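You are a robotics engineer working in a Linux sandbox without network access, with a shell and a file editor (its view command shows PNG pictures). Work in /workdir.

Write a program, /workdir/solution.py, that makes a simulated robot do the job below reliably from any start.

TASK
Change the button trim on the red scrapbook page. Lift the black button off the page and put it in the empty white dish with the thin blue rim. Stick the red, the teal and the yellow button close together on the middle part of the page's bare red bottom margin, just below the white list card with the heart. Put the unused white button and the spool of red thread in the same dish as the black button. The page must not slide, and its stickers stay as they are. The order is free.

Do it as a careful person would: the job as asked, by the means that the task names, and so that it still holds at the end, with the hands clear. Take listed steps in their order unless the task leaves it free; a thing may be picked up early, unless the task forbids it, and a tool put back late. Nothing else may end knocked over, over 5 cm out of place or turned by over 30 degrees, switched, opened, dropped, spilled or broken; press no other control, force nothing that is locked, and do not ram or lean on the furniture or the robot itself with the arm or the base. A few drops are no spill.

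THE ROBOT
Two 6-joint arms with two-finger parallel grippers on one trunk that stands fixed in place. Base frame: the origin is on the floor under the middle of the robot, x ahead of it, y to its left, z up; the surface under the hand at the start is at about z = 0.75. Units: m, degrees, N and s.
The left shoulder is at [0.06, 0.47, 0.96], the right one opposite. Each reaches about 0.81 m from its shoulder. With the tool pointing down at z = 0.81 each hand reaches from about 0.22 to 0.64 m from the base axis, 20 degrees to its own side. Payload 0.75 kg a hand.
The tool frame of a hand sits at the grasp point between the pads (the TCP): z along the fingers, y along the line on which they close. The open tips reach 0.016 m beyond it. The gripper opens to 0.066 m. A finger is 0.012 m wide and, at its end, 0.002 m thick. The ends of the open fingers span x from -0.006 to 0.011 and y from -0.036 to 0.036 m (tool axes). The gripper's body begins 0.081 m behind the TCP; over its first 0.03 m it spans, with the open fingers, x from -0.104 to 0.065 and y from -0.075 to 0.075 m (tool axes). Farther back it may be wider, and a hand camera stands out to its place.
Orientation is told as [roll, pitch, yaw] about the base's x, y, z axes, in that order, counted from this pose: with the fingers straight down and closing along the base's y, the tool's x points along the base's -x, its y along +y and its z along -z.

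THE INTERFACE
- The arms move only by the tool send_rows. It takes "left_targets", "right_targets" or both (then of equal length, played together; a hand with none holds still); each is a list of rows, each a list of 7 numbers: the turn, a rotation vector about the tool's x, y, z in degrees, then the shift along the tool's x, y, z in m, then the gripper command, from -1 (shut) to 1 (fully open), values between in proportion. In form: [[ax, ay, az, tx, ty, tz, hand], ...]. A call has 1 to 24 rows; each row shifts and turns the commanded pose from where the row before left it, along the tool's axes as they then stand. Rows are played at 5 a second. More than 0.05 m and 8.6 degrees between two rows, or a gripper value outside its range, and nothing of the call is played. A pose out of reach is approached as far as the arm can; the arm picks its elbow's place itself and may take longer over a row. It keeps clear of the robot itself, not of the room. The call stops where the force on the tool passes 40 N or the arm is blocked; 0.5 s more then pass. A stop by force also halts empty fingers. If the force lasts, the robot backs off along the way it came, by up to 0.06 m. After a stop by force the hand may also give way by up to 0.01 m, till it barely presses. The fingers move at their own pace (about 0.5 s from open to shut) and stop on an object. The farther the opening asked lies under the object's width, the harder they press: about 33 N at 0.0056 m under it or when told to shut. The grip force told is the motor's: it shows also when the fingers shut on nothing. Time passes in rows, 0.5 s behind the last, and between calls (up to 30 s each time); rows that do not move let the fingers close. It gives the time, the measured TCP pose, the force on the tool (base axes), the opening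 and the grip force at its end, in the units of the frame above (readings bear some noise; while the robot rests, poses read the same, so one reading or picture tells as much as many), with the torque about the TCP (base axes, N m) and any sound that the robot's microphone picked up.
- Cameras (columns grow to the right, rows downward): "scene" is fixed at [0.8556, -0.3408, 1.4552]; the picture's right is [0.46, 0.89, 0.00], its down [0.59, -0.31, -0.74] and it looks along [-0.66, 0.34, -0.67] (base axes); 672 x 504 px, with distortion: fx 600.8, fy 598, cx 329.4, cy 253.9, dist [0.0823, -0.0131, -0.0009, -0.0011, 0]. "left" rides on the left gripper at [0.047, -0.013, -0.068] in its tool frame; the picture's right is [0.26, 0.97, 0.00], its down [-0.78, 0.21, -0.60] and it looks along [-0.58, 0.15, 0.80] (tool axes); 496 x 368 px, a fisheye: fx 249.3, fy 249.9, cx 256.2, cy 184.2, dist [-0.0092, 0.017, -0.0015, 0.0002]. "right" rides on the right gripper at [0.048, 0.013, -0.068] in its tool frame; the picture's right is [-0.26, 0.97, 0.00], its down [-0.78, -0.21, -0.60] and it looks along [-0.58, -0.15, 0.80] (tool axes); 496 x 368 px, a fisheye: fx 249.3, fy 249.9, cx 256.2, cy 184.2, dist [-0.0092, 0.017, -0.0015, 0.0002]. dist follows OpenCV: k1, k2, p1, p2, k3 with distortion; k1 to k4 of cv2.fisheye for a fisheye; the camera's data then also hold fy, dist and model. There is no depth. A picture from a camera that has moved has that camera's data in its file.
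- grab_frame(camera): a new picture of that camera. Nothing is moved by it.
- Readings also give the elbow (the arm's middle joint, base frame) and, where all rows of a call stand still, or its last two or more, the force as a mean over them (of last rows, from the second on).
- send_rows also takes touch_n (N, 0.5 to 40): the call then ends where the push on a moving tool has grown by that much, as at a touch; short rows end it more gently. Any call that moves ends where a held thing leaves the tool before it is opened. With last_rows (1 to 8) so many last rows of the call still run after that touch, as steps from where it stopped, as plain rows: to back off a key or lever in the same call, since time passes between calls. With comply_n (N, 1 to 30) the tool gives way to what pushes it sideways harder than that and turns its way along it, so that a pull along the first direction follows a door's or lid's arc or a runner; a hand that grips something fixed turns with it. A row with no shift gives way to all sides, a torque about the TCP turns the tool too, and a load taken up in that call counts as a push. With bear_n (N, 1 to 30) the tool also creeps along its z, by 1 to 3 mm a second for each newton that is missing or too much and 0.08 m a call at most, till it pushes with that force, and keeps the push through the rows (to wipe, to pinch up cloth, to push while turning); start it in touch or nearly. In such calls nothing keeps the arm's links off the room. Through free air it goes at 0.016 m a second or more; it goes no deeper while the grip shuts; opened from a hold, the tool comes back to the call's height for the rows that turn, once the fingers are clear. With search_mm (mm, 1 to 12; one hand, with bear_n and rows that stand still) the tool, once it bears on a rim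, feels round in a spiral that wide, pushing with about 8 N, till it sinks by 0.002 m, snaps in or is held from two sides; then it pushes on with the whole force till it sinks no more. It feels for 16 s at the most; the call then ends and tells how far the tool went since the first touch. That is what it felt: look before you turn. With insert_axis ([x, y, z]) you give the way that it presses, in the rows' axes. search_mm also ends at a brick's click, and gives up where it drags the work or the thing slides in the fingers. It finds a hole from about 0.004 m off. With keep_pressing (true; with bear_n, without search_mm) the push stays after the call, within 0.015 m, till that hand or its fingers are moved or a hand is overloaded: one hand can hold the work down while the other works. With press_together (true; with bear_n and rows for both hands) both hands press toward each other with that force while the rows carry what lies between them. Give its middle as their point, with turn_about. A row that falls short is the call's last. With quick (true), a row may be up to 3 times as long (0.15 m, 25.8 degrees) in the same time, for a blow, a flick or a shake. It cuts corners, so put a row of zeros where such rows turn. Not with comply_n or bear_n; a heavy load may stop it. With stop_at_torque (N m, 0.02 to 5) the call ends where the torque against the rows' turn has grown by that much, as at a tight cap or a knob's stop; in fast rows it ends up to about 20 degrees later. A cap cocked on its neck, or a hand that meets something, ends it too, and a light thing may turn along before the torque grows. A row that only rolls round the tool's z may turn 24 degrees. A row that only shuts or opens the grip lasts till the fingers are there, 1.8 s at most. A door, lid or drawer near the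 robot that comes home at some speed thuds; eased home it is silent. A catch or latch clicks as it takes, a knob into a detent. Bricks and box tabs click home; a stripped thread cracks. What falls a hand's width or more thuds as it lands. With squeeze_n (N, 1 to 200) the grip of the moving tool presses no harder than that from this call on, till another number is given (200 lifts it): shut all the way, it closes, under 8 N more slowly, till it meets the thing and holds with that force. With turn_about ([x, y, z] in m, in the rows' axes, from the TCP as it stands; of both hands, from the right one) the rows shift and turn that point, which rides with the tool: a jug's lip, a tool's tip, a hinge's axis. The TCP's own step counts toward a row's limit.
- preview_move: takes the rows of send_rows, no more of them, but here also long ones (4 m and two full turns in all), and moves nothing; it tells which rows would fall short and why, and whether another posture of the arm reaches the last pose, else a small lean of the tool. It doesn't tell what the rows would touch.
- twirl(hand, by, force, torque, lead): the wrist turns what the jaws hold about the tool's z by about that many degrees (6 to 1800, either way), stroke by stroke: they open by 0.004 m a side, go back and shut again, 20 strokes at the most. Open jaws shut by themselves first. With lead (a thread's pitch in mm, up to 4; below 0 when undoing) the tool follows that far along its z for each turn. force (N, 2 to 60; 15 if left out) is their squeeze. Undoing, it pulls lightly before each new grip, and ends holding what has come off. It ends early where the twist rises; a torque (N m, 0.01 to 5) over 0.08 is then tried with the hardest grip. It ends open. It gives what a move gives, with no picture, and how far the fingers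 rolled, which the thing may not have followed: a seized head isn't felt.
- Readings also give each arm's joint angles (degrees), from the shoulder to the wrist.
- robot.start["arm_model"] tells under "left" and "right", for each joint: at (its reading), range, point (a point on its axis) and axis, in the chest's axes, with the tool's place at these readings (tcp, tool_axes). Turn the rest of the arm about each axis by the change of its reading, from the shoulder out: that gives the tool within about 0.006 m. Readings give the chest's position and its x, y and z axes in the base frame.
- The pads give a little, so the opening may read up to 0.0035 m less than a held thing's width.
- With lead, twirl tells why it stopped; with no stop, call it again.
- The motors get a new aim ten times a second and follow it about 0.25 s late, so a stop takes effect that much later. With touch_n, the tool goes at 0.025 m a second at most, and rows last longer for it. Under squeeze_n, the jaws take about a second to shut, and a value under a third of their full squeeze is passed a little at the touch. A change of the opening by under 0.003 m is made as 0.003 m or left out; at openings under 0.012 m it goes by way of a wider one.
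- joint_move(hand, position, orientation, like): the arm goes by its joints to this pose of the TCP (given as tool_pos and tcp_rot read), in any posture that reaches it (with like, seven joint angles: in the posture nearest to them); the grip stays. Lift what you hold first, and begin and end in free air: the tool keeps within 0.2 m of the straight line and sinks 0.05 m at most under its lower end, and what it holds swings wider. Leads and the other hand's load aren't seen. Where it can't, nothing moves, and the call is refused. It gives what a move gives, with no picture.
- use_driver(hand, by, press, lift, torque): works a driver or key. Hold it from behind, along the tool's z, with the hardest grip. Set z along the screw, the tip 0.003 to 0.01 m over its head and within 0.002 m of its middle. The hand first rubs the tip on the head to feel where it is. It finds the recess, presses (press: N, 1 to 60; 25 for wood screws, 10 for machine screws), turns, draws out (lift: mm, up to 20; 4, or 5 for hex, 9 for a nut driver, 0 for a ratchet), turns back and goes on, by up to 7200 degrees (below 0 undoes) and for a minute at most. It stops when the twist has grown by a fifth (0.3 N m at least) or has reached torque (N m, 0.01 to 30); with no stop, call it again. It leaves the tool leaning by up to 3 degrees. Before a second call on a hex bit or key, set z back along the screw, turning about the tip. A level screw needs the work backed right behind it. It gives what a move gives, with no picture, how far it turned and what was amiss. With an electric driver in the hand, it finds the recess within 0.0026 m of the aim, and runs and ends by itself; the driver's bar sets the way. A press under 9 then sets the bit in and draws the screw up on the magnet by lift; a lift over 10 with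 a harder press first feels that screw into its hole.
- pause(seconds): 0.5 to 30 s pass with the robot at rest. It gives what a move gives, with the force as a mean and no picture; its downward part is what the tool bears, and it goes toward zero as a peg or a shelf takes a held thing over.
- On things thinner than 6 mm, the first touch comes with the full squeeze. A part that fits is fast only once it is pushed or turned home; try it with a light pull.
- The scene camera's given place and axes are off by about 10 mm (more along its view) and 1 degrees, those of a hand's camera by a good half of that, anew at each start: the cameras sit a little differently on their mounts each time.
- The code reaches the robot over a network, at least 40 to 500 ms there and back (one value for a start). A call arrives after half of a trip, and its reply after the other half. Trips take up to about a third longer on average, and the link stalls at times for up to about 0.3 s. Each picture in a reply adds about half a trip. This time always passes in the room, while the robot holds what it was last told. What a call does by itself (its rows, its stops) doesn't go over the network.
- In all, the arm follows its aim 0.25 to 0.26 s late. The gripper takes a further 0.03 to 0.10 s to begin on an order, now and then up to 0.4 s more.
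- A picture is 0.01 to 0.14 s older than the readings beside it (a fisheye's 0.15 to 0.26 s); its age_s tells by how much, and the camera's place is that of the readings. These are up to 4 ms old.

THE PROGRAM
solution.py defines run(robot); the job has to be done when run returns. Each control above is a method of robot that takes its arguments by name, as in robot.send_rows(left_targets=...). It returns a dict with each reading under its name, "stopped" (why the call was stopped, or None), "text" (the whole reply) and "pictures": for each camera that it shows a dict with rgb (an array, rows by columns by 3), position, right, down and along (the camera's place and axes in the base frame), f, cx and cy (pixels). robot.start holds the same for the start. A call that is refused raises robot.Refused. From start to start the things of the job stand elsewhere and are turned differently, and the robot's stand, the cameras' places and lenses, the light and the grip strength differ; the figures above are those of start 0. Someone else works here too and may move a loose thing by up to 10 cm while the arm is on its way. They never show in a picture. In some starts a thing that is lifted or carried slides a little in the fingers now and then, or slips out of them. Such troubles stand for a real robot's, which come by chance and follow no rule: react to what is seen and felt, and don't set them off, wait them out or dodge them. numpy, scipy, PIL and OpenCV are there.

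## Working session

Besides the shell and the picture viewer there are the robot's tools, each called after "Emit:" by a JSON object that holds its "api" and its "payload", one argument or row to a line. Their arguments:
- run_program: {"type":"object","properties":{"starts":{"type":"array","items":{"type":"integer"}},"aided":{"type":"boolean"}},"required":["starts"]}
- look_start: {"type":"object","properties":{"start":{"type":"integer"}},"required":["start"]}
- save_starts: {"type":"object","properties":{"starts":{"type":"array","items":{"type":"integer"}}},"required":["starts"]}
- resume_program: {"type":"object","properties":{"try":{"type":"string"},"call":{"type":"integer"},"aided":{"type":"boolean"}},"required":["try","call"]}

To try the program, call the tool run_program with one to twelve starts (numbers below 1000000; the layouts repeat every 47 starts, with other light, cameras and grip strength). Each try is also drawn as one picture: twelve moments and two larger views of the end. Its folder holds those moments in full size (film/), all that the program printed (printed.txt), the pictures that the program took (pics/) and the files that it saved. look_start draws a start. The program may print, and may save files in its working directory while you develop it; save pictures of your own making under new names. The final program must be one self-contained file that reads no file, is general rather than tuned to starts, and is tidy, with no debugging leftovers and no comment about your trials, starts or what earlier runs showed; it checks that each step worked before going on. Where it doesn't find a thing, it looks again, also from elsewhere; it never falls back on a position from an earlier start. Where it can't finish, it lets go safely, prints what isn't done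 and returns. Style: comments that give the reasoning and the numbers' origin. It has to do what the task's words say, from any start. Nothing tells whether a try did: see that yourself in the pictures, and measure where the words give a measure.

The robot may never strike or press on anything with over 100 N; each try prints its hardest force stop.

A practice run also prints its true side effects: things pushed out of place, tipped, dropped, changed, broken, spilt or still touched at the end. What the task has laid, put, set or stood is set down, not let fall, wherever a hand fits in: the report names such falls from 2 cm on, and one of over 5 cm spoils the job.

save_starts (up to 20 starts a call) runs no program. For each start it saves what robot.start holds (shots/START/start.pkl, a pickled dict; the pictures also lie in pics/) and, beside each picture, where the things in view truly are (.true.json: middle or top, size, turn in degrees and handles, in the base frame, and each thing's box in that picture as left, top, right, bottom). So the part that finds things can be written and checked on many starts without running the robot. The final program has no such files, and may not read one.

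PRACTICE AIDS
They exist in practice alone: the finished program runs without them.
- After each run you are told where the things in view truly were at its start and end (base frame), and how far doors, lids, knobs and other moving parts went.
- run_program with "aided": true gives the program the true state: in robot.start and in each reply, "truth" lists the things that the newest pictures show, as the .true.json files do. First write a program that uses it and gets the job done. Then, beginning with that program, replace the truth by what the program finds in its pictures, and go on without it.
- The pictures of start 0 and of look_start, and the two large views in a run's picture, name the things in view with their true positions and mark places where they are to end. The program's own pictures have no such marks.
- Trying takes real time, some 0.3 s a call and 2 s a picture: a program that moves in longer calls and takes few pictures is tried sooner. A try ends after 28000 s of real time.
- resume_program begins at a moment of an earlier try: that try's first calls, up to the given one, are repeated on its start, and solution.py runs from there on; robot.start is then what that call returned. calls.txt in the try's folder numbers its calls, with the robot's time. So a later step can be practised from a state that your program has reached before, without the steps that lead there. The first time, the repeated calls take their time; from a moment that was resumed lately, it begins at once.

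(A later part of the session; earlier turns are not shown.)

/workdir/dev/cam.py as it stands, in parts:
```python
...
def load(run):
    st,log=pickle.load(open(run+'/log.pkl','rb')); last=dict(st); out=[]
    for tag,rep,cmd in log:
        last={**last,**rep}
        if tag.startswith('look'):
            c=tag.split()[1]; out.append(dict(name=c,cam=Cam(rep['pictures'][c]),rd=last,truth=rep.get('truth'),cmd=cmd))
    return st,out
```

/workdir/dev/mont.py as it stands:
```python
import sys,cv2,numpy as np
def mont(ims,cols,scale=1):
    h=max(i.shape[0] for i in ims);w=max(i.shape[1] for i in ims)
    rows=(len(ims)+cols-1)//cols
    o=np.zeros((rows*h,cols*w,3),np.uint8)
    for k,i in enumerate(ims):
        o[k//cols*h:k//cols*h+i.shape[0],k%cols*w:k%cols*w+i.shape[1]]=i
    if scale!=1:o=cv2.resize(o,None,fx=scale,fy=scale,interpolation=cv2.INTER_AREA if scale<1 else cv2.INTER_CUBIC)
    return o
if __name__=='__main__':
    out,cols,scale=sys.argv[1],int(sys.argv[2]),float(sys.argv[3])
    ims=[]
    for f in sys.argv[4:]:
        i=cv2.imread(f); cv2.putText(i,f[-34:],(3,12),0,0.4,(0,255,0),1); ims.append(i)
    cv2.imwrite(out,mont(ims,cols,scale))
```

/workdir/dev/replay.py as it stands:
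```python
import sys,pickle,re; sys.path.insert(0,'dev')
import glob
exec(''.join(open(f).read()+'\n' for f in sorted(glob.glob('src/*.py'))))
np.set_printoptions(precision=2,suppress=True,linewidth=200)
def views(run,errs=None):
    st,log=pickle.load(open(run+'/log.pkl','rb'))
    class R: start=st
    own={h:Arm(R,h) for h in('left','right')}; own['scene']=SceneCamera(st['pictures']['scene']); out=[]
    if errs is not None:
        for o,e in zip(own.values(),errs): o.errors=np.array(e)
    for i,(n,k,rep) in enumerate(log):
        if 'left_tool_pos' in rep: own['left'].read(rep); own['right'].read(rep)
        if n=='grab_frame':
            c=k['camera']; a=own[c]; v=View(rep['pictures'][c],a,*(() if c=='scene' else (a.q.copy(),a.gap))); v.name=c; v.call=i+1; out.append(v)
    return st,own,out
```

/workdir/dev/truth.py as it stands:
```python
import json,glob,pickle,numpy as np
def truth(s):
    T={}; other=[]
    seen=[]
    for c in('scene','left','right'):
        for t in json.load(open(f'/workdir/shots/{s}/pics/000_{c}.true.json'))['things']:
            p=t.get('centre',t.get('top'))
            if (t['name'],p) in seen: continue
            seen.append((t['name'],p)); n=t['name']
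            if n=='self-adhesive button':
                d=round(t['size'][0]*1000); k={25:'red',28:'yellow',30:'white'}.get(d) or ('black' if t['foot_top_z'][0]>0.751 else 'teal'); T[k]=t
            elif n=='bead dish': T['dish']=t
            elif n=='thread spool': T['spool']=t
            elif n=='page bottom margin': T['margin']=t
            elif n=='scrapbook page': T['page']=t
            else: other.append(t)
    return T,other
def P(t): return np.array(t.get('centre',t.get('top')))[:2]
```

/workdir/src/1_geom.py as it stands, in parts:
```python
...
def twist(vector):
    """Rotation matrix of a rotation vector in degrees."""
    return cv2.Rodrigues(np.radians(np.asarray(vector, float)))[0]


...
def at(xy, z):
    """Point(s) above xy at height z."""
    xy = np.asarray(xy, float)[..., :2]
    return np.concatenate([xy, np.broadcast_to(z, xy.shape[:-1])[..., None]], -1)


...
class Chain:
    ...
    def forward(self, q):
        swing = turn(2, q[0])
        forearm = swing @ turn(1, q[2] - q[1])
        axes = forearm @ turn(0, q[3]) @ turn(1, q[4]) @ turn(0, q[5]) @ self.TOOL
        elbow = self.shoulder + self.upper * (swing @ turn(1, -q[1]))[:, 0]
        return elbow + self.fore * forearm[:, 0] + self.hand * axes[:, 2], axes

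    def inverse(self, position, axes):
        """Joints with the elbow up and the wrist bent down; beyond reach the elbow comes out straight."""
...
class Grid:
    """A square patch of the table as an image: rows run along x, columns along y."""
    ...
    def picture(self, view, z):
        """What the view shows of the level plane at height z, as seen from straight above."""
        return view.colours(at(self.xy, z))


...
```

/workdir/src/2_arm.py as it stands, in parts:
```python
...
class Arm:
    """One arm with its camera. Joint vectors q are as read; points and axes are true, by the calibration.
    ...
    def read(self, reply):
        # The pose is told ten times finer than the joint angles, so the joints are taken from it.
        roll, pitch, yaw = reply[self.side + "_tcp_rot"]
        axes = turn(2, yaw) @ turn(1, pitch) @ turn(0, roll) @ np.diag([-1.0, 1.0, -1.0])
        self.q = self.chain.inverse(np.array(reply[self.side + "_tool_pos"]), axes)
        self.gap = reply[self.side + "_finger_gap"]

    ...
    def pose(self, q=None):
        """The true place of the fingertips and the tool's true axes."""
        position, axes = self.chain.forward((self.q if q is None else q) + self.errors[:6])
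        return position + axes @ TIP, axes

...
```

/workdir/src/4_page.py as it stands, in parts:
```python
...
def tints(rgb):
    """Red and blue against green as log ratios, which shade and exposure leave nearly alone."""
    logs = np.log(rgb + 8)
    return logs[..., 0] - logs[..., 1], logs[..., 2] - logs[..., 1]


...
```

Emit:
{"api": "run_program", "payload": {
  "starts": [5,13,19,24,29],
  "aided": true
}}

```text
start 5: the program ran to its end; ended at 144 s after 71 calls; force stops 0; side effects: button teal was dragged, not carried; picture: runs/009_start5/film.png
truly, at the start (base frame, m): self-adhesive button middle [0.671, 0.125, 0.754], turned -70.0 degrees; bead dish middle [0.339, 0.046, 0.762], turned -159.0 degrees; self-adhesive button middle [0.316, 0.16, 0.753], turned -19.0 degrees; page bottom margin top [0.618, 0.104, 0.75], turned -95.0 degrees; self-adhesive button middle [0.462, 0.212, 0.753], turned -137.0 degrees; self-adhesive button middle [0.519, -0.038, 0.753], turned 81.0 degrees; self-adhesive button middle [0.452, -0.149, 0.753], turned -144.0 degrees; thread spool middle [0.351, -0.097, 0.771], turned -151.0 degrees; film strip paper middle [0.643, 0.389, 0.75], its own corners [[0.616, 0.398, 0.75], [0.627, 0.366, 0.75], [0.67, 0.381, 0.75], [0.66, 0.413, 0.75]], 100% lying open; black paper offcut middle [0.616, 0.436, 0.75], its own corners [[0.575, 0.442, 0.75], [0.608, 0.401, 0.75], [0.654, 0.425, 0.75], [0.626, 0.477, 0.75]], 100% lying open; paper camera middle [0.643, 0.412, 0.752], its own corners [[0.625, 0.434, 0.752], [0.614, 0.408, 0.752], [0.661, 0.389, 0.752], [0.672, 0.415, 0.753]], 100% lying open; paper word strip middle [0.61, 0.464, 0.751], its own corners [[0.608, 0.478, 0.751], [0.607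, 0.45, 0.751], [0.612, 0.449, 0.751], [0.613, 0.478, 0.751]], 100% lying open; paper pennant middle [0.646, 0.417, 0.752], its own corners [[0.633, 0.417, 0.752], [0.633, 0.415, 0.752], [0.664, 0.405, 0.753], [0.654, 0.431, 0.752]], 100% lying open; paper label middle [0.619, 0.458, 0.752], its own corners [[0.619, 0.472, 0.752], [0.614, 0.445, 0.752], [0.619, 0.443, 0.752], [0.624, 0.471, 0.752]], 100% lying open; short piece of twine middle [0.691, 0.137, 0.753]; seat ticket middle [0.642, 0.461, 0.752], its own corners [[0.63, 0.483, 0.752], [0.636, 0.436, 0.752], [0.652, 0.439, 0.752], [0.651, 0.486, 0.752]], 100% lying open
truly, at the end (base frame, m): self-adhesive button middle [0.671, 0.125, 0.754], turned -70.0 degrees; bead dish middle [0.339, 0.046, 0.762], turned -159.0 degrees; self-adhesive button middle [0.316, 0.16, 0.753], turned -19.0 degrees; page bottom margin top [0.618, 0.104, 0.75], turned -95.0 degrees; self-adhesive button middle [0.519, 0.24, 0.753], turned -141.0 degrees; self-adhesive button middle [0.519, -0.038, 0.753], turned 81.0 degrees; self-adhesive button middle [0.452, -0.149, 0.753], turned -144.0 degrees; thread spool middle [0.351, -0.097, 0.771], turned -151.0 degrees; paper word strip middle [0.61, 0.464, 0.751], its own corners [[0.608, 0.478, 0.751], [0.607, 0.45, 0.751], [0.612, 0.449, 0.751], [0.613, 0.478, 0.751]], 100% lying open; black paper offcut middle [0.616, 0.436, 0.75], its own corners [[0.575, 0.442, 0.75], [0.608, 0.401, 0.75], [0.654, 0.425, 0.75], [0.626, 0.477, 0.75]], 100% lying open; paper label middle [0.619, 0.458, 0.752], its own corners [[0.619, 0.472, 0.752], [0.614, 0.445, 0.752], [0.619, 0.443, 0.752], [0.624, 0.471, 0.752]], 100% lying open; starry paper card middle [0.638, 0.476, 0.751], its own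 corners [[0.617, 0.511, 0.751], [0.613, 0.436, 0.751], [0.66, 0.441, 0.752], [0.662, 0.516, 0.752]], 100% lying open; paper camera middle [0.643, 0.412, 0.752], its own corners [[0.625, 0.434, 0.752], [0.614, 0.408, 0.752], [0.661, 0.389, 0.752], [0.672, 0.415, 0.753]], 100% lying open; white tape roll middle [0.645, 0.468, 0.757], turned -90.0 degrees; seat ticket middle [0.642, 0.461, 0.752], its own corners [[0.63, 0.483, 0.752], [0.636, 0.436, 0.752], [0.652, 0.439, 0.752], [0.651, 0.486, 0.752]], 100% lying open; card strip middle [0.63, -0.515, 0.75], turned -93.0 degrees

start 13: the program ran to its end; ended at 159 s after 71 calls; force stops 0; side effects: none; picture: runs/009_start13/film.png
truly, at the start (base frame, m): self-adhesive button middle [0.571, 0.075, 0.754], turned -70.0 degrees; bead dish middle [0.269, 0.061, 0.762], turned 22.0 degrees; self-adhesive button middle [0.216, 0.173, 0.753], turned 86.0 degrees; page bottom margin top [0.518, 0.054, 0.75], turned -95.0 degrees; self-adhesive button middle [0.381, 0.137, 0.753], turned 106.0 degrees; self-adhesive button middle [0.394, -0.068, 0.753], turned -149.0 degrees; self-adhesive button middle [0.422, -0.192, 0.753], turned -87.0 degrees; thread spool middle [0.21, -0.134, 0.771], turned 163.0 degrees; short piece of twine middle [0.591, 0.087, 0.753]; ticket booth sticker middle [0.633, -0.081, 0.756], turned -90.0 degrees; film strip paper middle [0.543, 0.34, 0.75], its own corners [[0.516, 0.348, 0.75], [0.527, 0.316, 0.75], [0.57, 0.331, 0.75], [0.56, 0.363, 0.75]], 100% lying open; heart sticker middle [0.603, 0.05, 0.752], turned -90.0 degrees; long piece of twine middle [0.628, -0.031, 0.755]; paper camera middle [0.543, 0.362, 0.752], its own corners [[0.525, 0.384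, 0.752], [0.514, 0.358, 0.752], [0.561, 0.339, 0.752], [0.572, 0.365, 0.753]], 100% lying open; black paper offcut middle [0.516, 0.386, 0.75], its own corners [[0.475, 0.392, 0.75], [0.508, 0.351, 0.75], [0.554, 0.375, 0.75], [0.526, 0.427, 0.75]], 100% lying open; scrapbook page middle [0.646, 0.03, 0.752], turned -95.0 degrees
truly, at the end (base frame, m): self-adhesive button middle [0.571, 0.075, 0.754], turned -70.0 degrees; bead dish middle [0.269, 0.061, 0.762], turned 22.0 degrees; self-adhesive button middle [0.216, 0.173, 0.753], turned 86.0 degrees; page bottom margin top [0.518, 0.054, 0.75], turned -95.0 degrees; self-adhesive button middle [0.381, 0.137, 0.753], turned 106.0 degrees; self-adhesive button middle [0.394, -0.068, 0.753], turned -149.0 degrees; self-adhesive button middle [0.422, -0.192, 0.753], turned -87.0 degrees; thread spool middle [0.21, -0.134, 0.771], turned 163.0 degrees; white tape roll middle [0.545, 0.418, 0.757], turned -90.0 degrees; film strip paper middle [0.543, 0.34, 0.75], its own corners [[0.516, 0.348, 0.75], [0.527, 0.316, 0.75], [0.57, 0.331, 0.75], [0.56, 0.363, 0.75]], 100% lying open; card strip middle [0.53, -0.565, 0.75], turned -93.0 degrees

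start 19: the program ran to its end; ended at 136 s after 73 calls; force stops 0; side effects: none; picture: runs/009_start19/film.png
truly, at the start (base frame, m): self-adhesive button middle [0.634, -0.173, 0.754], turned -115.0 degrees; bead dish middle [0.57, -0.02, 0.762], turned 128.0 degrees; self-adhesive button middle [0.433, 0.139, 0.753], turned -32.0 degrees; page bottom margin top [0.581, -0.151, 0.75], turned -140.0 degrees; self-adhesive button middle [0.627, 0.063, 0.753], turned -35.0 degrees; self-adhesive button middle [0.396, -0.103, 0.753], turned -135.0 degrees; self-adhesive button middle [0.434, -0.168, 0.753], turned 47.0 degrees; thread spool middle [0.274, -0.017, 0.771], turned -98.0 degrees; ticket booth sticker middle [0.567, -0.328, 0.756], turned -135.0 degrees; long piece of twine middle [0.6, -0.289, 0.755]; scrapbook page middle [0.655, -0.259, 0.752], turned -140.0 degrees; heart sticker middle [0.638, -0.214, 0.752], turned -135.0 degrees; short piece of twine middle [0.656, -0.18, 0.753]
truly, at the end (base frame, m): self-adhesive button middle [0.634, -0.173, 0.754], turned -115.0 degrees; bead dish middle [0.57, -0.02, 0.762], turned 128.0 degrees; self-adhesive button middle [0.433, 0.139, 0.753], turned -32.0 degrees; page bottom margin top [0.581, -0.151, 0.75], turned -140.0 degrees; self-adhesive button middle [0.627, 0.063, 0.753], turned -35.0 degrees; self-adhesive button middle [0.396, -0.103, 0.753], turned -135.0 degrees; self-adhesive button middle [0.434, -0.168, 0.753], turned 47.0 degrees; thread spool middle [0.274, -0.017, 0.771], turned -98.0 degrees; card middle [0.446, -0.559, 0.75], turned -131.0 degrees; card middle [0.357, -0.64, 0.75], turned -140.0 degrees; card strip middle [0.152, -0.597,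 0.75], turned -138.0 degrees; ticket booth sticker middle [0.567, -0.328, 0.756], turned -135.0 degrees; card strip middle [0.255, -0.7, 0.75], turned -133.0 degrees; punch lever middle [0.145, -0.739, 0.808], turned to -14.0 degrees (shut -14.0, open 0.0); punch ram middle [0.142, -0.735, 0.788], slid to 0.0122 (shut -0.001, open 0.014); long piece of twine middle [0.6, -0.289, 0.755]
truly, parts that move: press crank turns from 0 (shut) to 360 (open) degrees: 0 at the start, 0 to 0 on the way, 0 at the end; punch lever turns from -14 (shut) to 0 (open) degrees: -14 at the start, -14 to -14 on the way, -14 at the end; punch ram slides from -1 (shut) to 14 (open) mm: 12.2 at the start, 12.2 to 12.2 on the way, 12.2 at the end

start 24: the program ran to its end; ended at 131 s after 71 calls; force stops 0; side effects: none; picture: runs/009_start24/film.png
truly, at the start (base frame, m): self-adhesive button middle [0.571, 0.025, 0.754], turned -70.0 degrees; bead dish middle [0.284, -0.011, 0.762], turned -103.0 degrees; self-adhesive button middle [0.27, 0.259, 0.753], turned 146.0 degrees; page bottom margin top [0.518, 0.004, 0.75], turned -95.0 degrees; self-adhesive button middle [0.398, 0.189, 0.753], turned -6.0 degrees; self-adhesive button middle [0.352, -0.136, 0.753], turned 5.0 degrees; self-adhesive button middle [0.385, -0.337, 0.753], turned 148.0 degrees; thread spool middle [0.321, -0.259, 0.771], turned -123.0 degrees; film strip paper middle [0.543, 0.29, 0.75], its own corners [[0.516, 0.298, 0.75], [0.527, 0.266, 0.75], [0.57, 0.281, 0.75], [0.56, 0.313, 0.75]], 100% lying open; paper camera middle [0.543, 0.312, 0.752], its own corners [[0.525, 0.334, 0.752], [0.514, 0.308, 0.752], [0.561, 0.289, 0.752], [0.572, 0.315, 0.753]], 100%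 lying open; black paper offcut middle [0.516, 0.336, 0.75], its own corners [[0.475, 0.342, 0.75], [0.508, 0.301, 0.75], [0.554, 0.325, 0.75], [0.526, 0.377, 0.75]], 100% lying open; short piece of twine middle [0.591, 0.037, 0.753]; round paper tag middle [0.577, 0.329, 0.753], its own corners [[0.558, 0.348, 0.752], [0.557, 0.308, 0.753], [0.597, 0.31, 0.754], [0.597, 0.351, 0.753]], 100% lying open; white tape roll middle [0.545, 0.368, 0.757], turned -90.0 degrees; paper ticket middle [0.545, 0.369, 0.752], its own corners [[0.526, 0.377, 0.752], [0.545, 0.347, 0.752], [0.564, 0.36, 0.753], [0.544, 0.39, 0.752]], 100% lying open; brown tape roll middle [0.637, 0.236, 0.753], turned -90.0 degrees
truly, at the end (base frame, m): self-adhesive button middle [0.571, 0.025, 0.754], turned -70.0 degrees; bead dish middle [0.284, -0.01, 0.762], turned -102.0 degrees; page bottom margin top [0.518, 0.004, 0.75], turned -95.0 degrees; self-adhesive button middle [0.398, 0.189, 0.753], turned -6.0 degrees; self-adhesive button middle [0.352, -0.136, 0.753], turned 5.0 degrees; self-adhesive button middle [0.385, -0.337, 0.753], turned 148.0 degrees; thread spool middle [0.321, -0.259, 0.771], turned -123.0 degrees; black paper offcut middle [0.516, 0.336, 0.75], its own corners [[0.475, 0.342, 0.75], [0.508, 0.301, 0.75], [0.554, 0.325, 0.75], [0.526, 0.377, 0.75]], 100% lying open; starry paper card middle [0.538, 0.376, 0.751], its own corners [[0.517, 0.411, 0.751], [0.513, 0.336, 0.751], [0.56, 0.341, 0.752], [0.562, 0.416, 0.752]], 100% lying open; white tape roll middle [0.545, 0.368, 0.757], turned -90.0 degrees; paper ticket middle [0.545, 0.369, 0.752], its own corners [[0.526, 0.377, 0.752], [0.545, 0.347, 0.752], [0.564, 0.36, 0.753], [0.544, 0.39, 0.752]], 100%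 lying open; paper camera middle [0.543, 0.312, 0.752], its own corners [[0.525, 0.334, 0.752], [0.514, 0.308, 0.752], [0.561, 0.289, 0.752], [0.572, 0.315, 0.753]], 100% lying open; sheet of clear wrapping film middle [0.567, 0.355, 0.751], its own corners [[0.518, 0.433, 0.75], [0.499, 0.294, 0.75], [0.616, 0.275, 0.752], [0.634, 0.42, 0.753]], 100% lying open; backing card middle [0.569, 0.352, 0.752], its own corners [[0.522, 0.423, 0.751], [0.508, 0.295, 0.751], [0.614, 0.28, 0.753], [0.631, 0.41, 0.754]], 100% lying open; film strip paper middle [0.543, 0.29, 0.75], its own corners [[0.516, 0.298, 0.75], [0.527, 0.266, 0.75], [0.57, 0.281, 0.75], [0.56, 0.313, 0.75]], 100% lying open; card strip middle [0.53, -0.615, 0.75], turned -93.0 degrees

start 29: the program ran to its end; ended at 163 s after 71 calls; force stops 0; side effects: none; picture: runs/009_start29/film.png
truly, at the start (base frame, m): self-adhesive button middle [0.521, 0.075, 0.754], turned -70.0 degrees; bead dish middle [0.233, 0.068, 0.762], turned 174.0 degrees; self-adhesive button middle [0.266, 0.214, 0.753], turned -48.0 degrees; page bottom margin top [0.468, 0.055, 0.75], turned -95.0 degrees; self-adhesive button middle [0.344, 0.241, 0.753], turned 86.0 degrees; self-adhesive button middle [0.372, -0.084, 0.753], turned -162.0 degrees; self-adhesive button middle [0.352, -0.196, 0.753], turned 160.0 degrees; thread spool middle [0.199, -0.044, 0.771], turned 58.0 degrees; card strip middle [0.48, -0.565, 0.75], turned -93.0 degrees; film strip paper middle [0.493, 0.34, 0.75], its own corners [[0.466, 0.348, 0.75], [0.477, 0.316, 0.75], [0.52, 0.331, 0.75], [0.51, 0.364, 0.75]], 100% lying open; paper camera middle [0.493, 0.362, 0.752], its own corners [[0.475, 0.384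, 0.752], [0.464, 0.358, 0.752], [0.511, 0.34, 0.752], [0.522, 0.365, 0.753]], 100% lying open; punch lever middle [0.575, -0.67, 0.808], turned to -14.0 degrees (shut -14.0, open 0.0); black paper offcut middle [0.466, 0.386, 0.75], its own corners [[0.425, 0.393, 0.75], [0.458, 0.351, 0.75], [0.504, 0.375, 0.75], [0.476, 0.427, 0.75]], 100% lying open; paper pennant middle [0.496, 0.367, 0.752], its own corners [[0.483, 0.367, 0.752], [0.483, 0.365, 0.752], [0.513, 0.355, 0.753], [0.504, 0.381, 0.752]], 100% lying open; paper label middle [0.469, 0.408, 0.752], its own corners [[0.469, 0.422, 0.752], [0.464, 0.395, 0.752], [0.469, 0.393, 0.752], [0.474, 0.421, 0.752]], 100% lying open; paper word strip middle [0.46, 0.414, 0.751], its own corners [[0.458, 0.428, 0.751], [0.457, 0.4, 0.751], [0.462, 0.399, 0.751], [0.463, 0.428, 0.751]], 100% lying open
truly, at the end (base frame, m): self-adhesive button middle [0.521, 0.075, 0.754], turned -70.0 degrees; bead dish middle [0.249, 0.091, 0.762], turned 180.0 degrees; self-adhesive button middle [0.266, 0.214, 0.753], turned -48.0 degrees; page bottom margin top [0.468, 0.055, 0.75], turned -95.0 degrees; self-adhesive button middle [0.344, 0.241, 0.753], turned 86.0 degrees; self-adhesive button middle [0.372, -0.084, 0.753], turned -162.0 degrees; self-adhesive button middle [0.352, -0.196, 0.753], turned 160.0 degrees; thread spool middle [0.199, -0.044, 0.771], turned 58.0 degrees; paper word strip middle [0.46, 0.414, 0.751], its own corners [[0.458, 0.428, 0.751], [0.457, 0.4, 0.751], [0.462, 0.399, 0.751], [0.463, 0.428, 0.751]], 100% lying open; paper label middle [0.469, 0.408, 0.752], its own corners [[0.469, 0.422, 0.752], [0.464, 0.395, 0.752], [0.469, 0.393, 0.752], [0.474, 0.421, 0.752]], 100% lying open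; black paper offcut middle [0.466, 0.386, 0.75], its own corners [[0.425, 0.393, 0.75], [0.458, 0.351, 0.75], [0.504, 0.375, 0.75], [0.476, 0.427, 0.75]], 100% lying open; starry paper card middle [0.488, 0.426, 0.751], its own corners [[0.467, 0.461, 0.751], [0.462, 0.386, 0.751], [0.51, 0.391, 0.752], [0.512, 0.466, 0.752]], 100% lying open; white tape roll middle [0.494, 0.418, 0.757], turned -90.0 degrees; seat ticket middle [0.492, 0.411, 0.752], its own corners [[0.48, 0.433, 0.752], [0.485, 0.386, 0.752], [0.502, 0.389, 0.752], [0.501, 0.436, 0.752]], 100% lying open; paper ticket middle [0.495, 0.419, 0.752], its own corners [[0.476, 0.427, 0.752], [0.495, 0.397, 0.752], [0.514, 0.41, 0.753], [0.494, 0.44, 0.752]], 100% lying open; paper camera middle [0.493, 0.362, 0.752], its own corners [[0.475, 0.384, 0.752], [0.464, 0.358, 0.752], [0.511, 0.34, 0.752], [0.522, 0.365, 0.753]], 100% lying open
truly, parts that move: punch lever turns from -14 (shut) to 0 (open) degrees: -14 at the start, -14 to -14 on the way, -14 at the end
```

```bash
cd /workdir && for s in 5 13 19 24 29; do echo == $s; sed 's/  */ /g' runs/009_start$s/out.txt | grep -v ^ERR | awk '/^cal/{next} {print}' | sed 's/lag.*q \[/q[/; s/np.float64//g; s/gap.*//' | grep -v Stance | grep -E "TOUCH|page|hand was|$([ $s = 5 -o $s = 29 ] && echo 'teal|dish')xx" | cut -c1-120; done; grep -E "^teal" runs/009_start5/out.txt | cut -c1-150;  grep -E "^dish" runs/009_start29/out.txt | cut -c1-150; python3 dev/mont.py dev/a.png 5 0.6 $(ls runs/009_start5/pics/*left.png | tail -14) $(ls runs/009_start29/pics/*left.png | tail -6)
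```

```text
== 5
page 0.8824709401140165 [0.75 0.08] 265.5121086736813
TOUCH dish0 tip [-3. 1.9 9. ] q[-47. 42. 89. -49. 35. -84.] 
TOUCH red tip [-2.3 -0.1 1.2] q[-31. 52. 113. -61. 36. -52.] 
teal tip [ -5. 0.9 -10.8] q[-22. 55. 93. -40. 45. -91.] 
teal tip [-0.6 -0.8 -1.8] q[-21. 48. 95. -50. 37. -78.] 
TOUCH white tip [-1.6 -0.7 0.6] q[25. 43. 94. 55. 36. 76.] 
== 13
page 0.883513288159592 [0.64 0.03] 264.98560235024024
TOUCH dish0 tip [-3.5 2.7 8.1] q[-51. 45. 98. -50. 36. -69.] 
TOUCH red tip [-1.7 0.9 0.3] q[-37. 54. 120. -53. 39. -38.] 
TOUCH white tip [-1. -0.7 0.5] q[ 20. 46. 101. 57. 35. 65.] 
== 19
page 0.8904233453403656 [ 0.66 -0.26] 220.55850422759332
TOUCH red tip [-4.9 1.2 -0.1] q[-25. 44. 95. -59. 35. -78.] 
TOUCH dish0 tip [-2.1 -2.6 7.7] q[ 38. 20. 45. 17. 32. 155.] 
TOUCH white tip [-2.4 -2.2 0. ] q[22. 45. 98. 56. 35. 71.] 
== 24
page 0.8949503415273821 [ 0.64 -0.02] 265.12691916090665
TOUCH red tip [-2.8 -0.5 0.9] q[-16. 57. 126. -57. 38. -38.] 
TOUCH dish0 tip [-2.8 -0.5 8.7] q[54. 40. 86. 45. 37. 87.] 
TOUCH white tip [-1.9 2.6 1.6] q[ -1. 54. 119. 56. 37. 48.] 
== 29
page 0.8954801059170886 [0.6 0.03] 264.50198241234585
TOUCH dish0 tip [-1.2 3. 8.6] q[-52. 49. 106. -62. 35. -71.] 
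TOUCH red tip [0.2 0.2 1.7] q[-23. 58. 129. -72. 36. -41.] 
teal tip [-5.2 3.1 -9.6] q[-20. 70. 119. -51. 44. -77.] 
teal tip [ 1.9 -2.4 -2.1] q[-21. 60. 120. -65. 36. -60.] 
TOUCH white tip [-2.7 -1.3 1.4] q[ 23. 52. 114. 62. 35. 54.] 
the right hand was sent out of reach
teal left Stance(cost=0.06226757369614513, heading=np.float64(-80.67541182053887), tilt=32)
teal     tip [ -5.    0.9 -10.8] lag [ 0.32 -0.68  0.06 -0.27 -0.23  0.42] q [-22.  55.  93. -40.  45. -91.] gap 0.0311
teal     tip [-0.6 -0.8 -1.8] lag [ 0.14 -0.49 -0.22  0.09 -0.32  0.03] q [-21.  48.  95. -50.  37. -78.] gap 0.0311
dish left Stance(cost=0.06226757369614513, heading=np.float64(-114.71028102392039), tilt=32)
dish     tip [  5.8 -10.7   7.4] lag [ 0.17  1.75  0.7  -0.84  0.46  0.97] q [-52.  63. 101. -45.  45. -92.] gap 0.029
dish     tip [-0.7  5.6 -8. ] lag [-0.17 -1.   -0.25 -1.31 -0.18  1.07] q [-52.  54. 106. -55.  38. -78.] gap 0.029
dish0    tip [-1.1 -1.4 -1.2] lag [ 0.05 -0.7  -0.06 -1.15 -0.14  1.12] q [-52.  54. 105. -57.  37. -76.] gap 0.012
dish0    tip [1.2 0.8 0.5] lag [ 0.06 -0.8   0.53 -0.99 -0.19  0.62] q [-52.  51. 106. -61.  36. -71.] gap 0.012
```

View /workdir/dev/a.png

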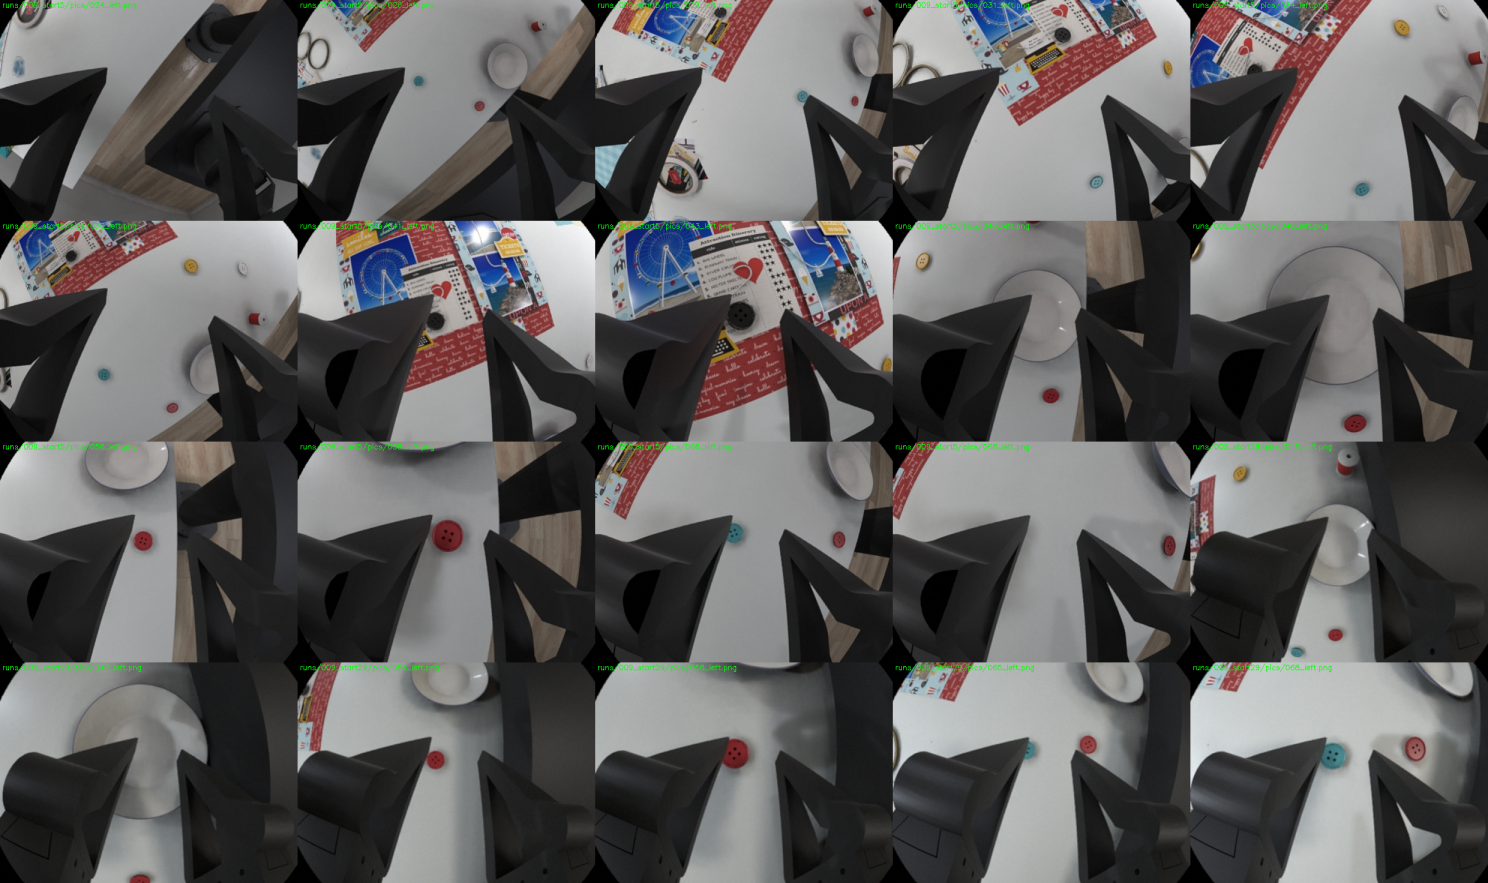

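```bash
cd /workdir && python3 - <<'E'
import pickle,numpy as np
for s,name,p0 in((29,'bead dish',None),(5,'self-adhesive button',(0.462,0.212))):
    st,log=pickle.load(open(f'runs/009_start{s}/log.pkl','rb')); last=None
    for i,(n,k,r) in enumerate(log):
        if n=='send_rows': pos=r['left_tool_pos']; t=r['time']
        if n=='grab_frame':
            c=[x['centre'] for x in r.get('truth',[]) if x['name']==name and (p0 is None or np.hypot(*(np.array(x['centre'][:2])-p0))<0.1)]
            if c and c[0]!=last: print(s,i+1,t,c[0],pos,k); last=c[0]
        if r.get('stopped') or 'out of reach' in r['text']: print(i+1,r['text'][-400:])
E
grep -B3 -A3 "out of reach" runs/009_start29/out.txt | cut -c1-170; python3 dev/mont.py dev/a.png 4 0.7 runs/009_start29/film/{05,06,07,08,09,10,11}*.png
```

```text
29 4 12.1 [0.233, 0.068, 0.762] [0.2992, 0.421, 1.0166] {'camera': 'scene'}
29 42 100.1 [0.249, 0.091, 0.762] [0.2619, 0.2218, 0.8738] {'camera': 'left'}
68 oint angles: [58.4, 33.5, 0.0, 91.4, 34.4, 68.2, 56.4]
right_elbow: [0.173, -0.287, 1.177]
right hand out of reach, approached as far as the arm can: row 5 (row 5: the arm would meet the robot's body; short by 0.005 m and 0.0 degrees)
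right joints allow a turn about the tool's z of: [0.0, -90.0]
chest position: [-0.0, -0.0001, 0.9601]
chest axes: [[1.0, 0.0, 0.0], [0.0, 1.0, 0.0], [0.0, 0.0, 1.0]]
5 5 13.5 [0.462, 0.212, 0.753] [0.2993, 0.4207, 1.0151] {'camera': 'scene'}
5 53 107.5 [0.519, 0.24, 0.753] [0.4545, 0.2156, 0.7966] {'camera': 'left'}
TOUCH white tip [-2.7 -1.3  1.4] lag [ 0.16 -1.53 -0.11  0.06  0.08  0.35] q [ 23.  52. 114.  62.  35.  54.] gap 0.0394
spool right Stance(cost=0.6908390022675737, heading=np.float64(163.93292278434586), tilt=32)
spool    tip [  0.2  -5.4 -15.6] lag [ 0.22  0.24 -0.38  0.85  0.62 -0.11] q [58. 49. 77. 31. 76. 63.] gap 0.037
the right hand was sent out of reach
spool    tip [-0.   3.5  1.1] lag [-0.2   0.59  0.52 -0.03  0.24 -0.06] q [59. 44. 78. 34. 69. 57.] gap 0.037
```

View /workdir/dev/a.png

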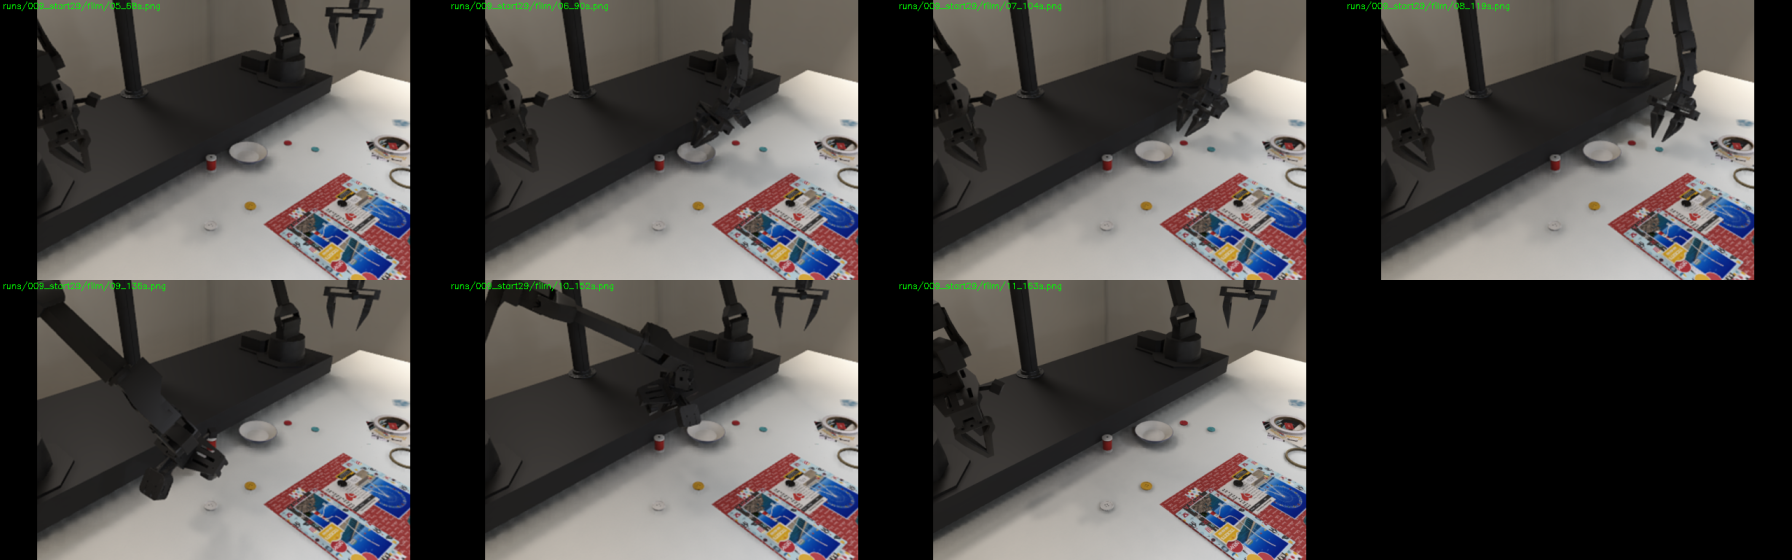

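```bash
cd /workdir && python3 - <<'E'
exec(open('dev/replay.py').read())
import json
st,log=pickle.load(open('runs/009_start29/log.pkl','rb'))
errs=json.loads([l for l in open('runs/009_start29/out.txt') if l.startswith('ERR')][0][4:].split(']]')[0]+']]')
class R: start=st
a=Arm(R,'left'); a.errors=np.array(errs[0]); p,A=a.chain.forward(a.q)
for i,(n,k,r) in enumerate(log[:42]):
    if n=='send_rows' and 'left_targets' in k:
        out=[]
        for row in k['left_targets']:
            p=p+A@row[3:6]; A=A@twist(row[:3]); q=a.chain.inverse(p,A); out.append(np.round((a.pose(q)[0]-[0.233,0.068,0.75])*1e3))
        a.read(r)
        if i>35: print(i+1,np.array(out).astype(int).tolist(),'->',np.round((a.tip-[0.233,0.068,0.75])*1e3))
E
```

```text
37 [[-1, 2, 57], [-1, 2, 82], [-1, -2, 65], [-1, -2, 33], [-1, -2, 33], [-1, -2, 33]] -> [-1. -1. 37.]
38 [[-1, 0, 26], [-2, 2, 19], [-2, 5, 11], [-2, 5, 11], [-2, 5, 11]] -> [ 1.  1. 19.]
39 [[-3, 6, 7], [-4, 8, 3], [-5, 9, -1], [-6, 11, -5], [-6, 11, -5], [-6, 11, -5]] -> [-1.  3.  9.]
40 [[-3, 7, 6], [0, 2, 17], [3, -2, 29], [6, -5, 40], [6, -5, 40], [6, -5, 40]] -> [ 4. -3. 30.]
41 [[6, -5, 61], [5, -5, 82], [8, 18, 81], [13, 39, 80], [17, 60, 80], [21, 82, 89], [24, 103, 99], [28, 125, 108], [32, 146, 108], [32, 146, 108], [32, 146, 108], [32, 146, 108]] -> [ 33. 144. 106.]
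```

```bash
cd /workdir && cat > dev/data.py <<'E'
exec(open('/workdir/dev/replay.py').read())
from truth import *
import json
def load(run):
    errs=json.loads([l for l in open(run+'/out.txt') if l.startswith('ERR')][0][4:].split(']]')[0]+']]')
    st,own,vs=views(run,errs); T,_=truth(int(run.split('start')[1])); return st,own,vs,T
RUNS=['runs/008_start2']+['runs/009_start%d'%s for s in(5,13,19,24,29)]
E
python3 - <<'E'
exec(open('dev/data.py').read())
rows=[]
for run in RUNS:
    st,own,vs,T=load(run); row=[]
    for k,half,z in(('white',0.04,0.7555),('spool',0.05,0.793),('dish',0.08,0.774)):
        g=Grid(P(T[k]),half,half/70); c=[]
        for v in vs:
            im,ok=g.picture(v,z)
            if ok[40:100,40:100].mean()>0.6: c.append((v.name!='scene',-np.linalg.norm(v.position-at(P(T[k]),z)),im*(0.5+0.5*ok[...,None])))
        c.sort(key=lambda e:e[:2])
        for i in (0,1,len(c)//2+1,-1): row.append(c[min(i,len(c)-1)][2])
    rows.append(np.hstack(row))
cv2.imwrite('dev/a.png',np.vstack(rows)[...,::-1].astype(np.uint8))
E
```

```text
(no output)
```

View /workdir/dev/a.png

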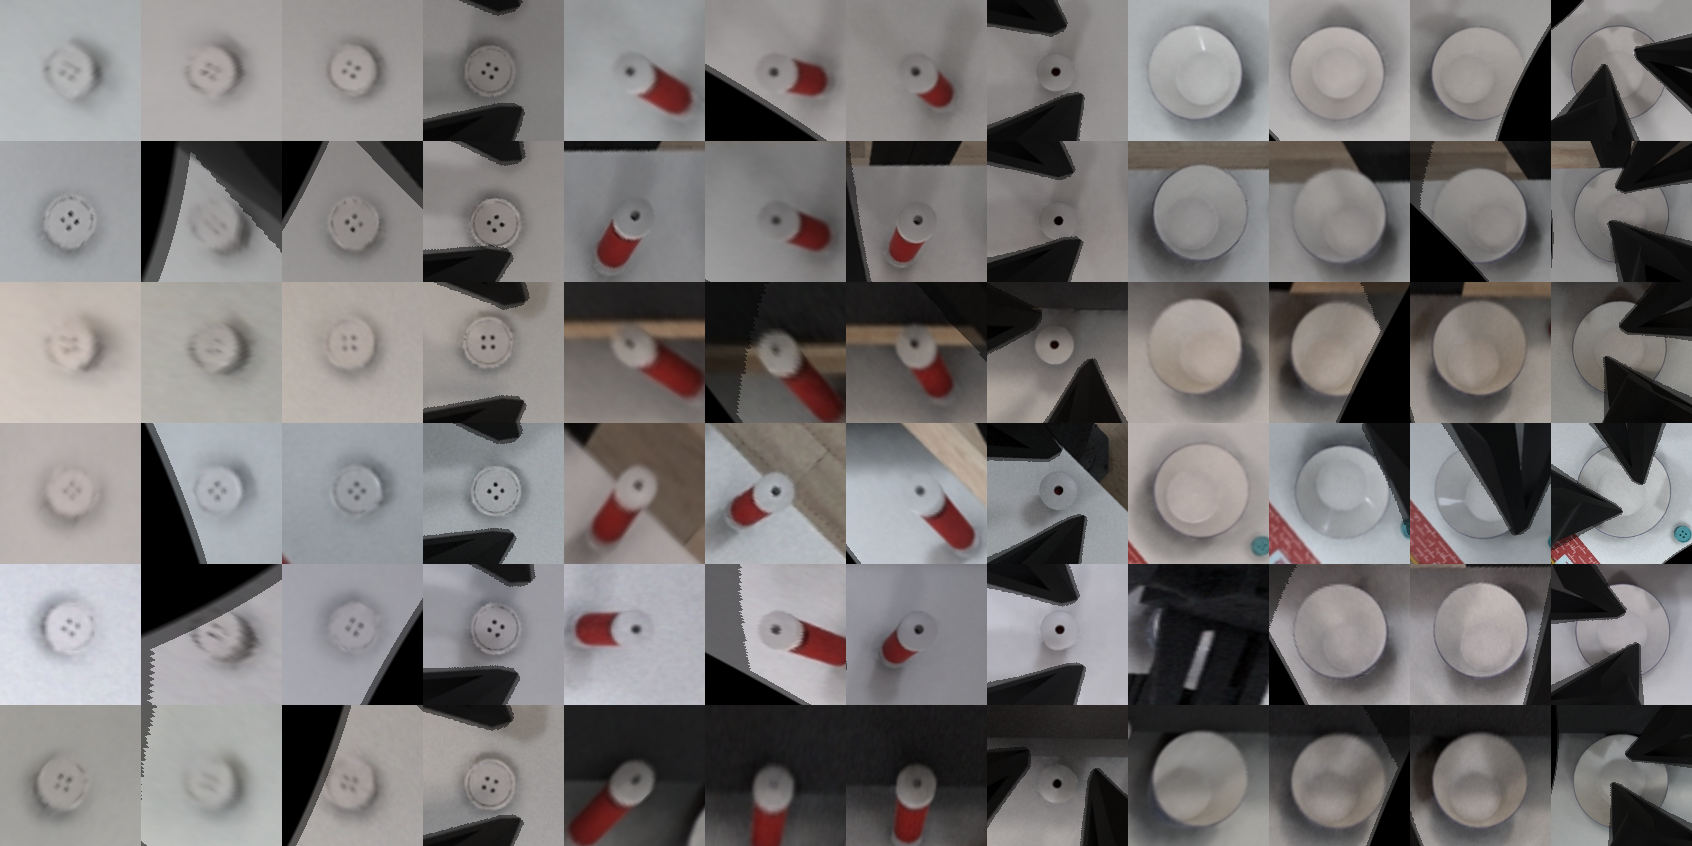

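```bash
cd /workdir && python3 - <<'E'
exec(open('dev/data.py').read())
rows=[]
for run in RUNS:
    st,own,vs,T=load(run); row=[]; txt=run[-7:]
    for k,z in(('black',0.757),('red',0.7555),('teal',0.7555),('yellow',0.7555),('white',0.7555),('spool',0.793)):
        g=Grid(P(T[k]),0.022,0.0002); c=[]
        for v in vs:
            im,ok=g.picture(v,z)
            if ok[80:140,80:140].mean()>0.9: c.append((np.linalg.norm(v.position-at(P(T[k]),z)),im))
        c.sort(key=lambda e:e[0]); im=c[0][1]; row.append(im if k!='black' else np.clip(im*2.5,0,255))
    rows.append(np.hstack(row))
cv2.imwrite('dev/a.png',np.vstack(rows[:4])[...,::-1].astype(np.uint8))
E
```

```text
(no output)
```

View /workdir/dev/a.png

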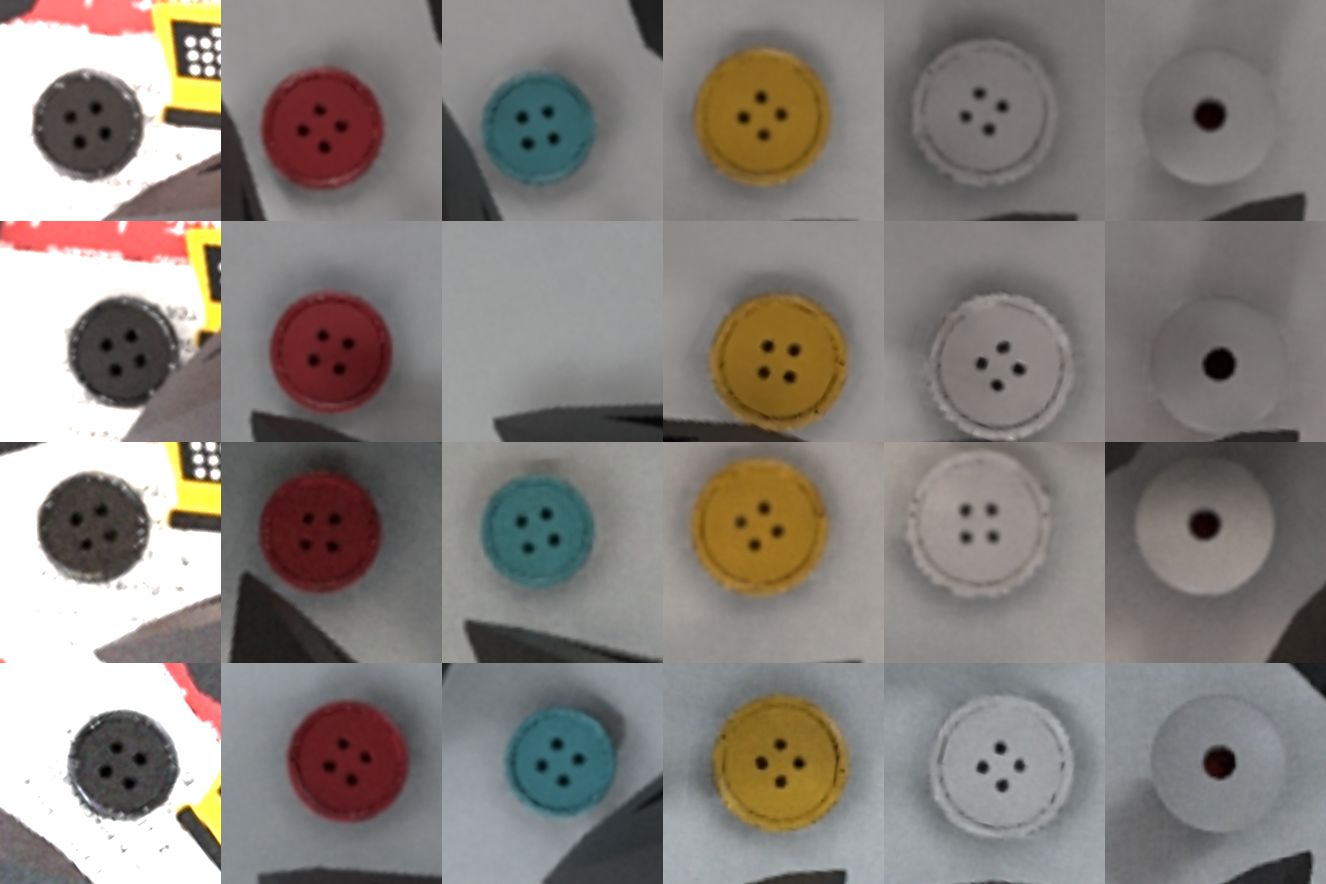

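```bash
cd /workdir && python3 - <<'E'
exec(open('dev/data.py').read())
from PIL import Image
S={}
for s in range(30):
    for c in('scene','left','right'):
        im=np.array(Image.open(f'shots/{s}/pics/000_{c}.png').convert('RGB')).astype(float)
        for t in json.load(open(f'shots/{s}/pics/000_{c}.true.json'))['things']:
            if t['name']=='self-adhesive button':
                d=round(t['size'][0]*1000); k={25:'red',28:'yellow',30:'white'}.get(d) or ('black' if t['foot_top_z'][0]>0.751 else 'teal')
            elif t['name']=='bead dish': k='dish'
            else: continue
            l,u,r,b=t['box']
            if l<1 or u<1 or r>im.shape[1]-2 or b>im.shape[0]-2: continue
            w,h=r-l,b-u; p=im[u+h//3:b-h//3+1,l+w//3:r-w//3+1].reshape(-1,3); m=np.median(p,0)
            if k!='black' and m.max()<50: continue
            S.setdefault(k,[]).append([*tints(m),m.max(),m.max()/np.percentile(im.max(2),90)])
for k,v in S.items():
    v=np.array(v); print(k,len(v)); print(np.percentile(v,[0,3,50,97,100],axis=0).T)
E
```

```text
Traceback (most recent call last):
  File "<stdin>", line 12, in <module>
KeyError: 'box'
```

```bash
cd /workdir && python3 - <<'E'
exec(open('dev/data.py').read())
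from PIL import Image
S={}
for s in range(30):
    for c in('scene','left','right'):
        im=np.array(Image.open(f'shots/{s}/pics/000_{c}.png').convert('RGB')).astype(float)
        for t in json.load(open(f'shots/{s}/pics/000_{c}.true.json'))['things']:
            if t['name']=='self-adhesive button':
                d=round(t['size'][0]*1000); k={25:'red',28:'yellow',30:'white'}.get(d) or ('black' if t['foot_top_z'][0]>0.751 else 'teal')
            elif t['name']=='bead dish': k='dish'
            else: continue
            if 'box' not in t: continue
            l,u,r,b=t['box']
            if l<1 or u<1 or r>im.shape[1]-2 or b>im.shape[0]-2: continue
            w,h=r-l,b-u; p=im[u+h//3:b-h//3+1,l+w//3:r-w//3+1].reshape(-1,3); m=np.median(p,0)
            if k!='black' and m.max()<50: continue
            S.setdefault(k,[]).append([*tints(m),m.max(),m.max()/np.percentile(im.max(2),90)])
for k,v in S.items():
    v=np.array(v); print(k,len(v)); print(np.percentile(v,[0,3,50,97,100],axis=0).T)
E
```

```text
black 51
[[ -0.04  -0.03   0.04   0.13   0.13]
 [ -0.07  -0.06  -0.01   0.07   0.09]
 [ 20.    23.75  33.   121.25 136.  ]
 [  0.11   0.13   0.16   0.54   0.59]]
dish 49
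[[ -0.02  -0.02   0.03   0.07   0.09]
 [ -0.05  -0.05  -0.01   0.04   0.09]
 [128.   133.88 164.   215.04 227.  ]
 [  0.69   0.7    0.8    0.87   0.97]]
red 56
[[  0.34   0.45   0.98   1.11   1.14]
 [  0.01   0.01   0.08   0.13   0.18]
 [ 79.    86.58 129.   166.03 169.  ]
 [  0.4    0.42   0.63   0.77   0.87]]
teal 77
[[ -0.58  -0.56  -0.49  -0.36  -0.27]
 [ -0.01   0.01   0.05   0.09   0.14]
 [ 95.   105.92 126.   167.22 171.  ]
 [  0.49   0.53   0.63   0.73   0.76]]
yellow 86
[[  0.12   0.19   0.25   0.31   0.31]
 [ -1.06  -1.03  -0.89  -0.43  -0.15]
 [127.   130.82 160.25 193.33 204.  ]
 [  0.66   0.67   0.76   0.88   0.99]]
white 81
[[ -0.03  -0.02   0.03   0.06   0.09]
 [ -0.07  -0.04   0.     0.04   0.08]
 [135.   144.2  175.   217.   230.  ]
 [  0.69   0.73   0.84   0.97   1.  ]]
```

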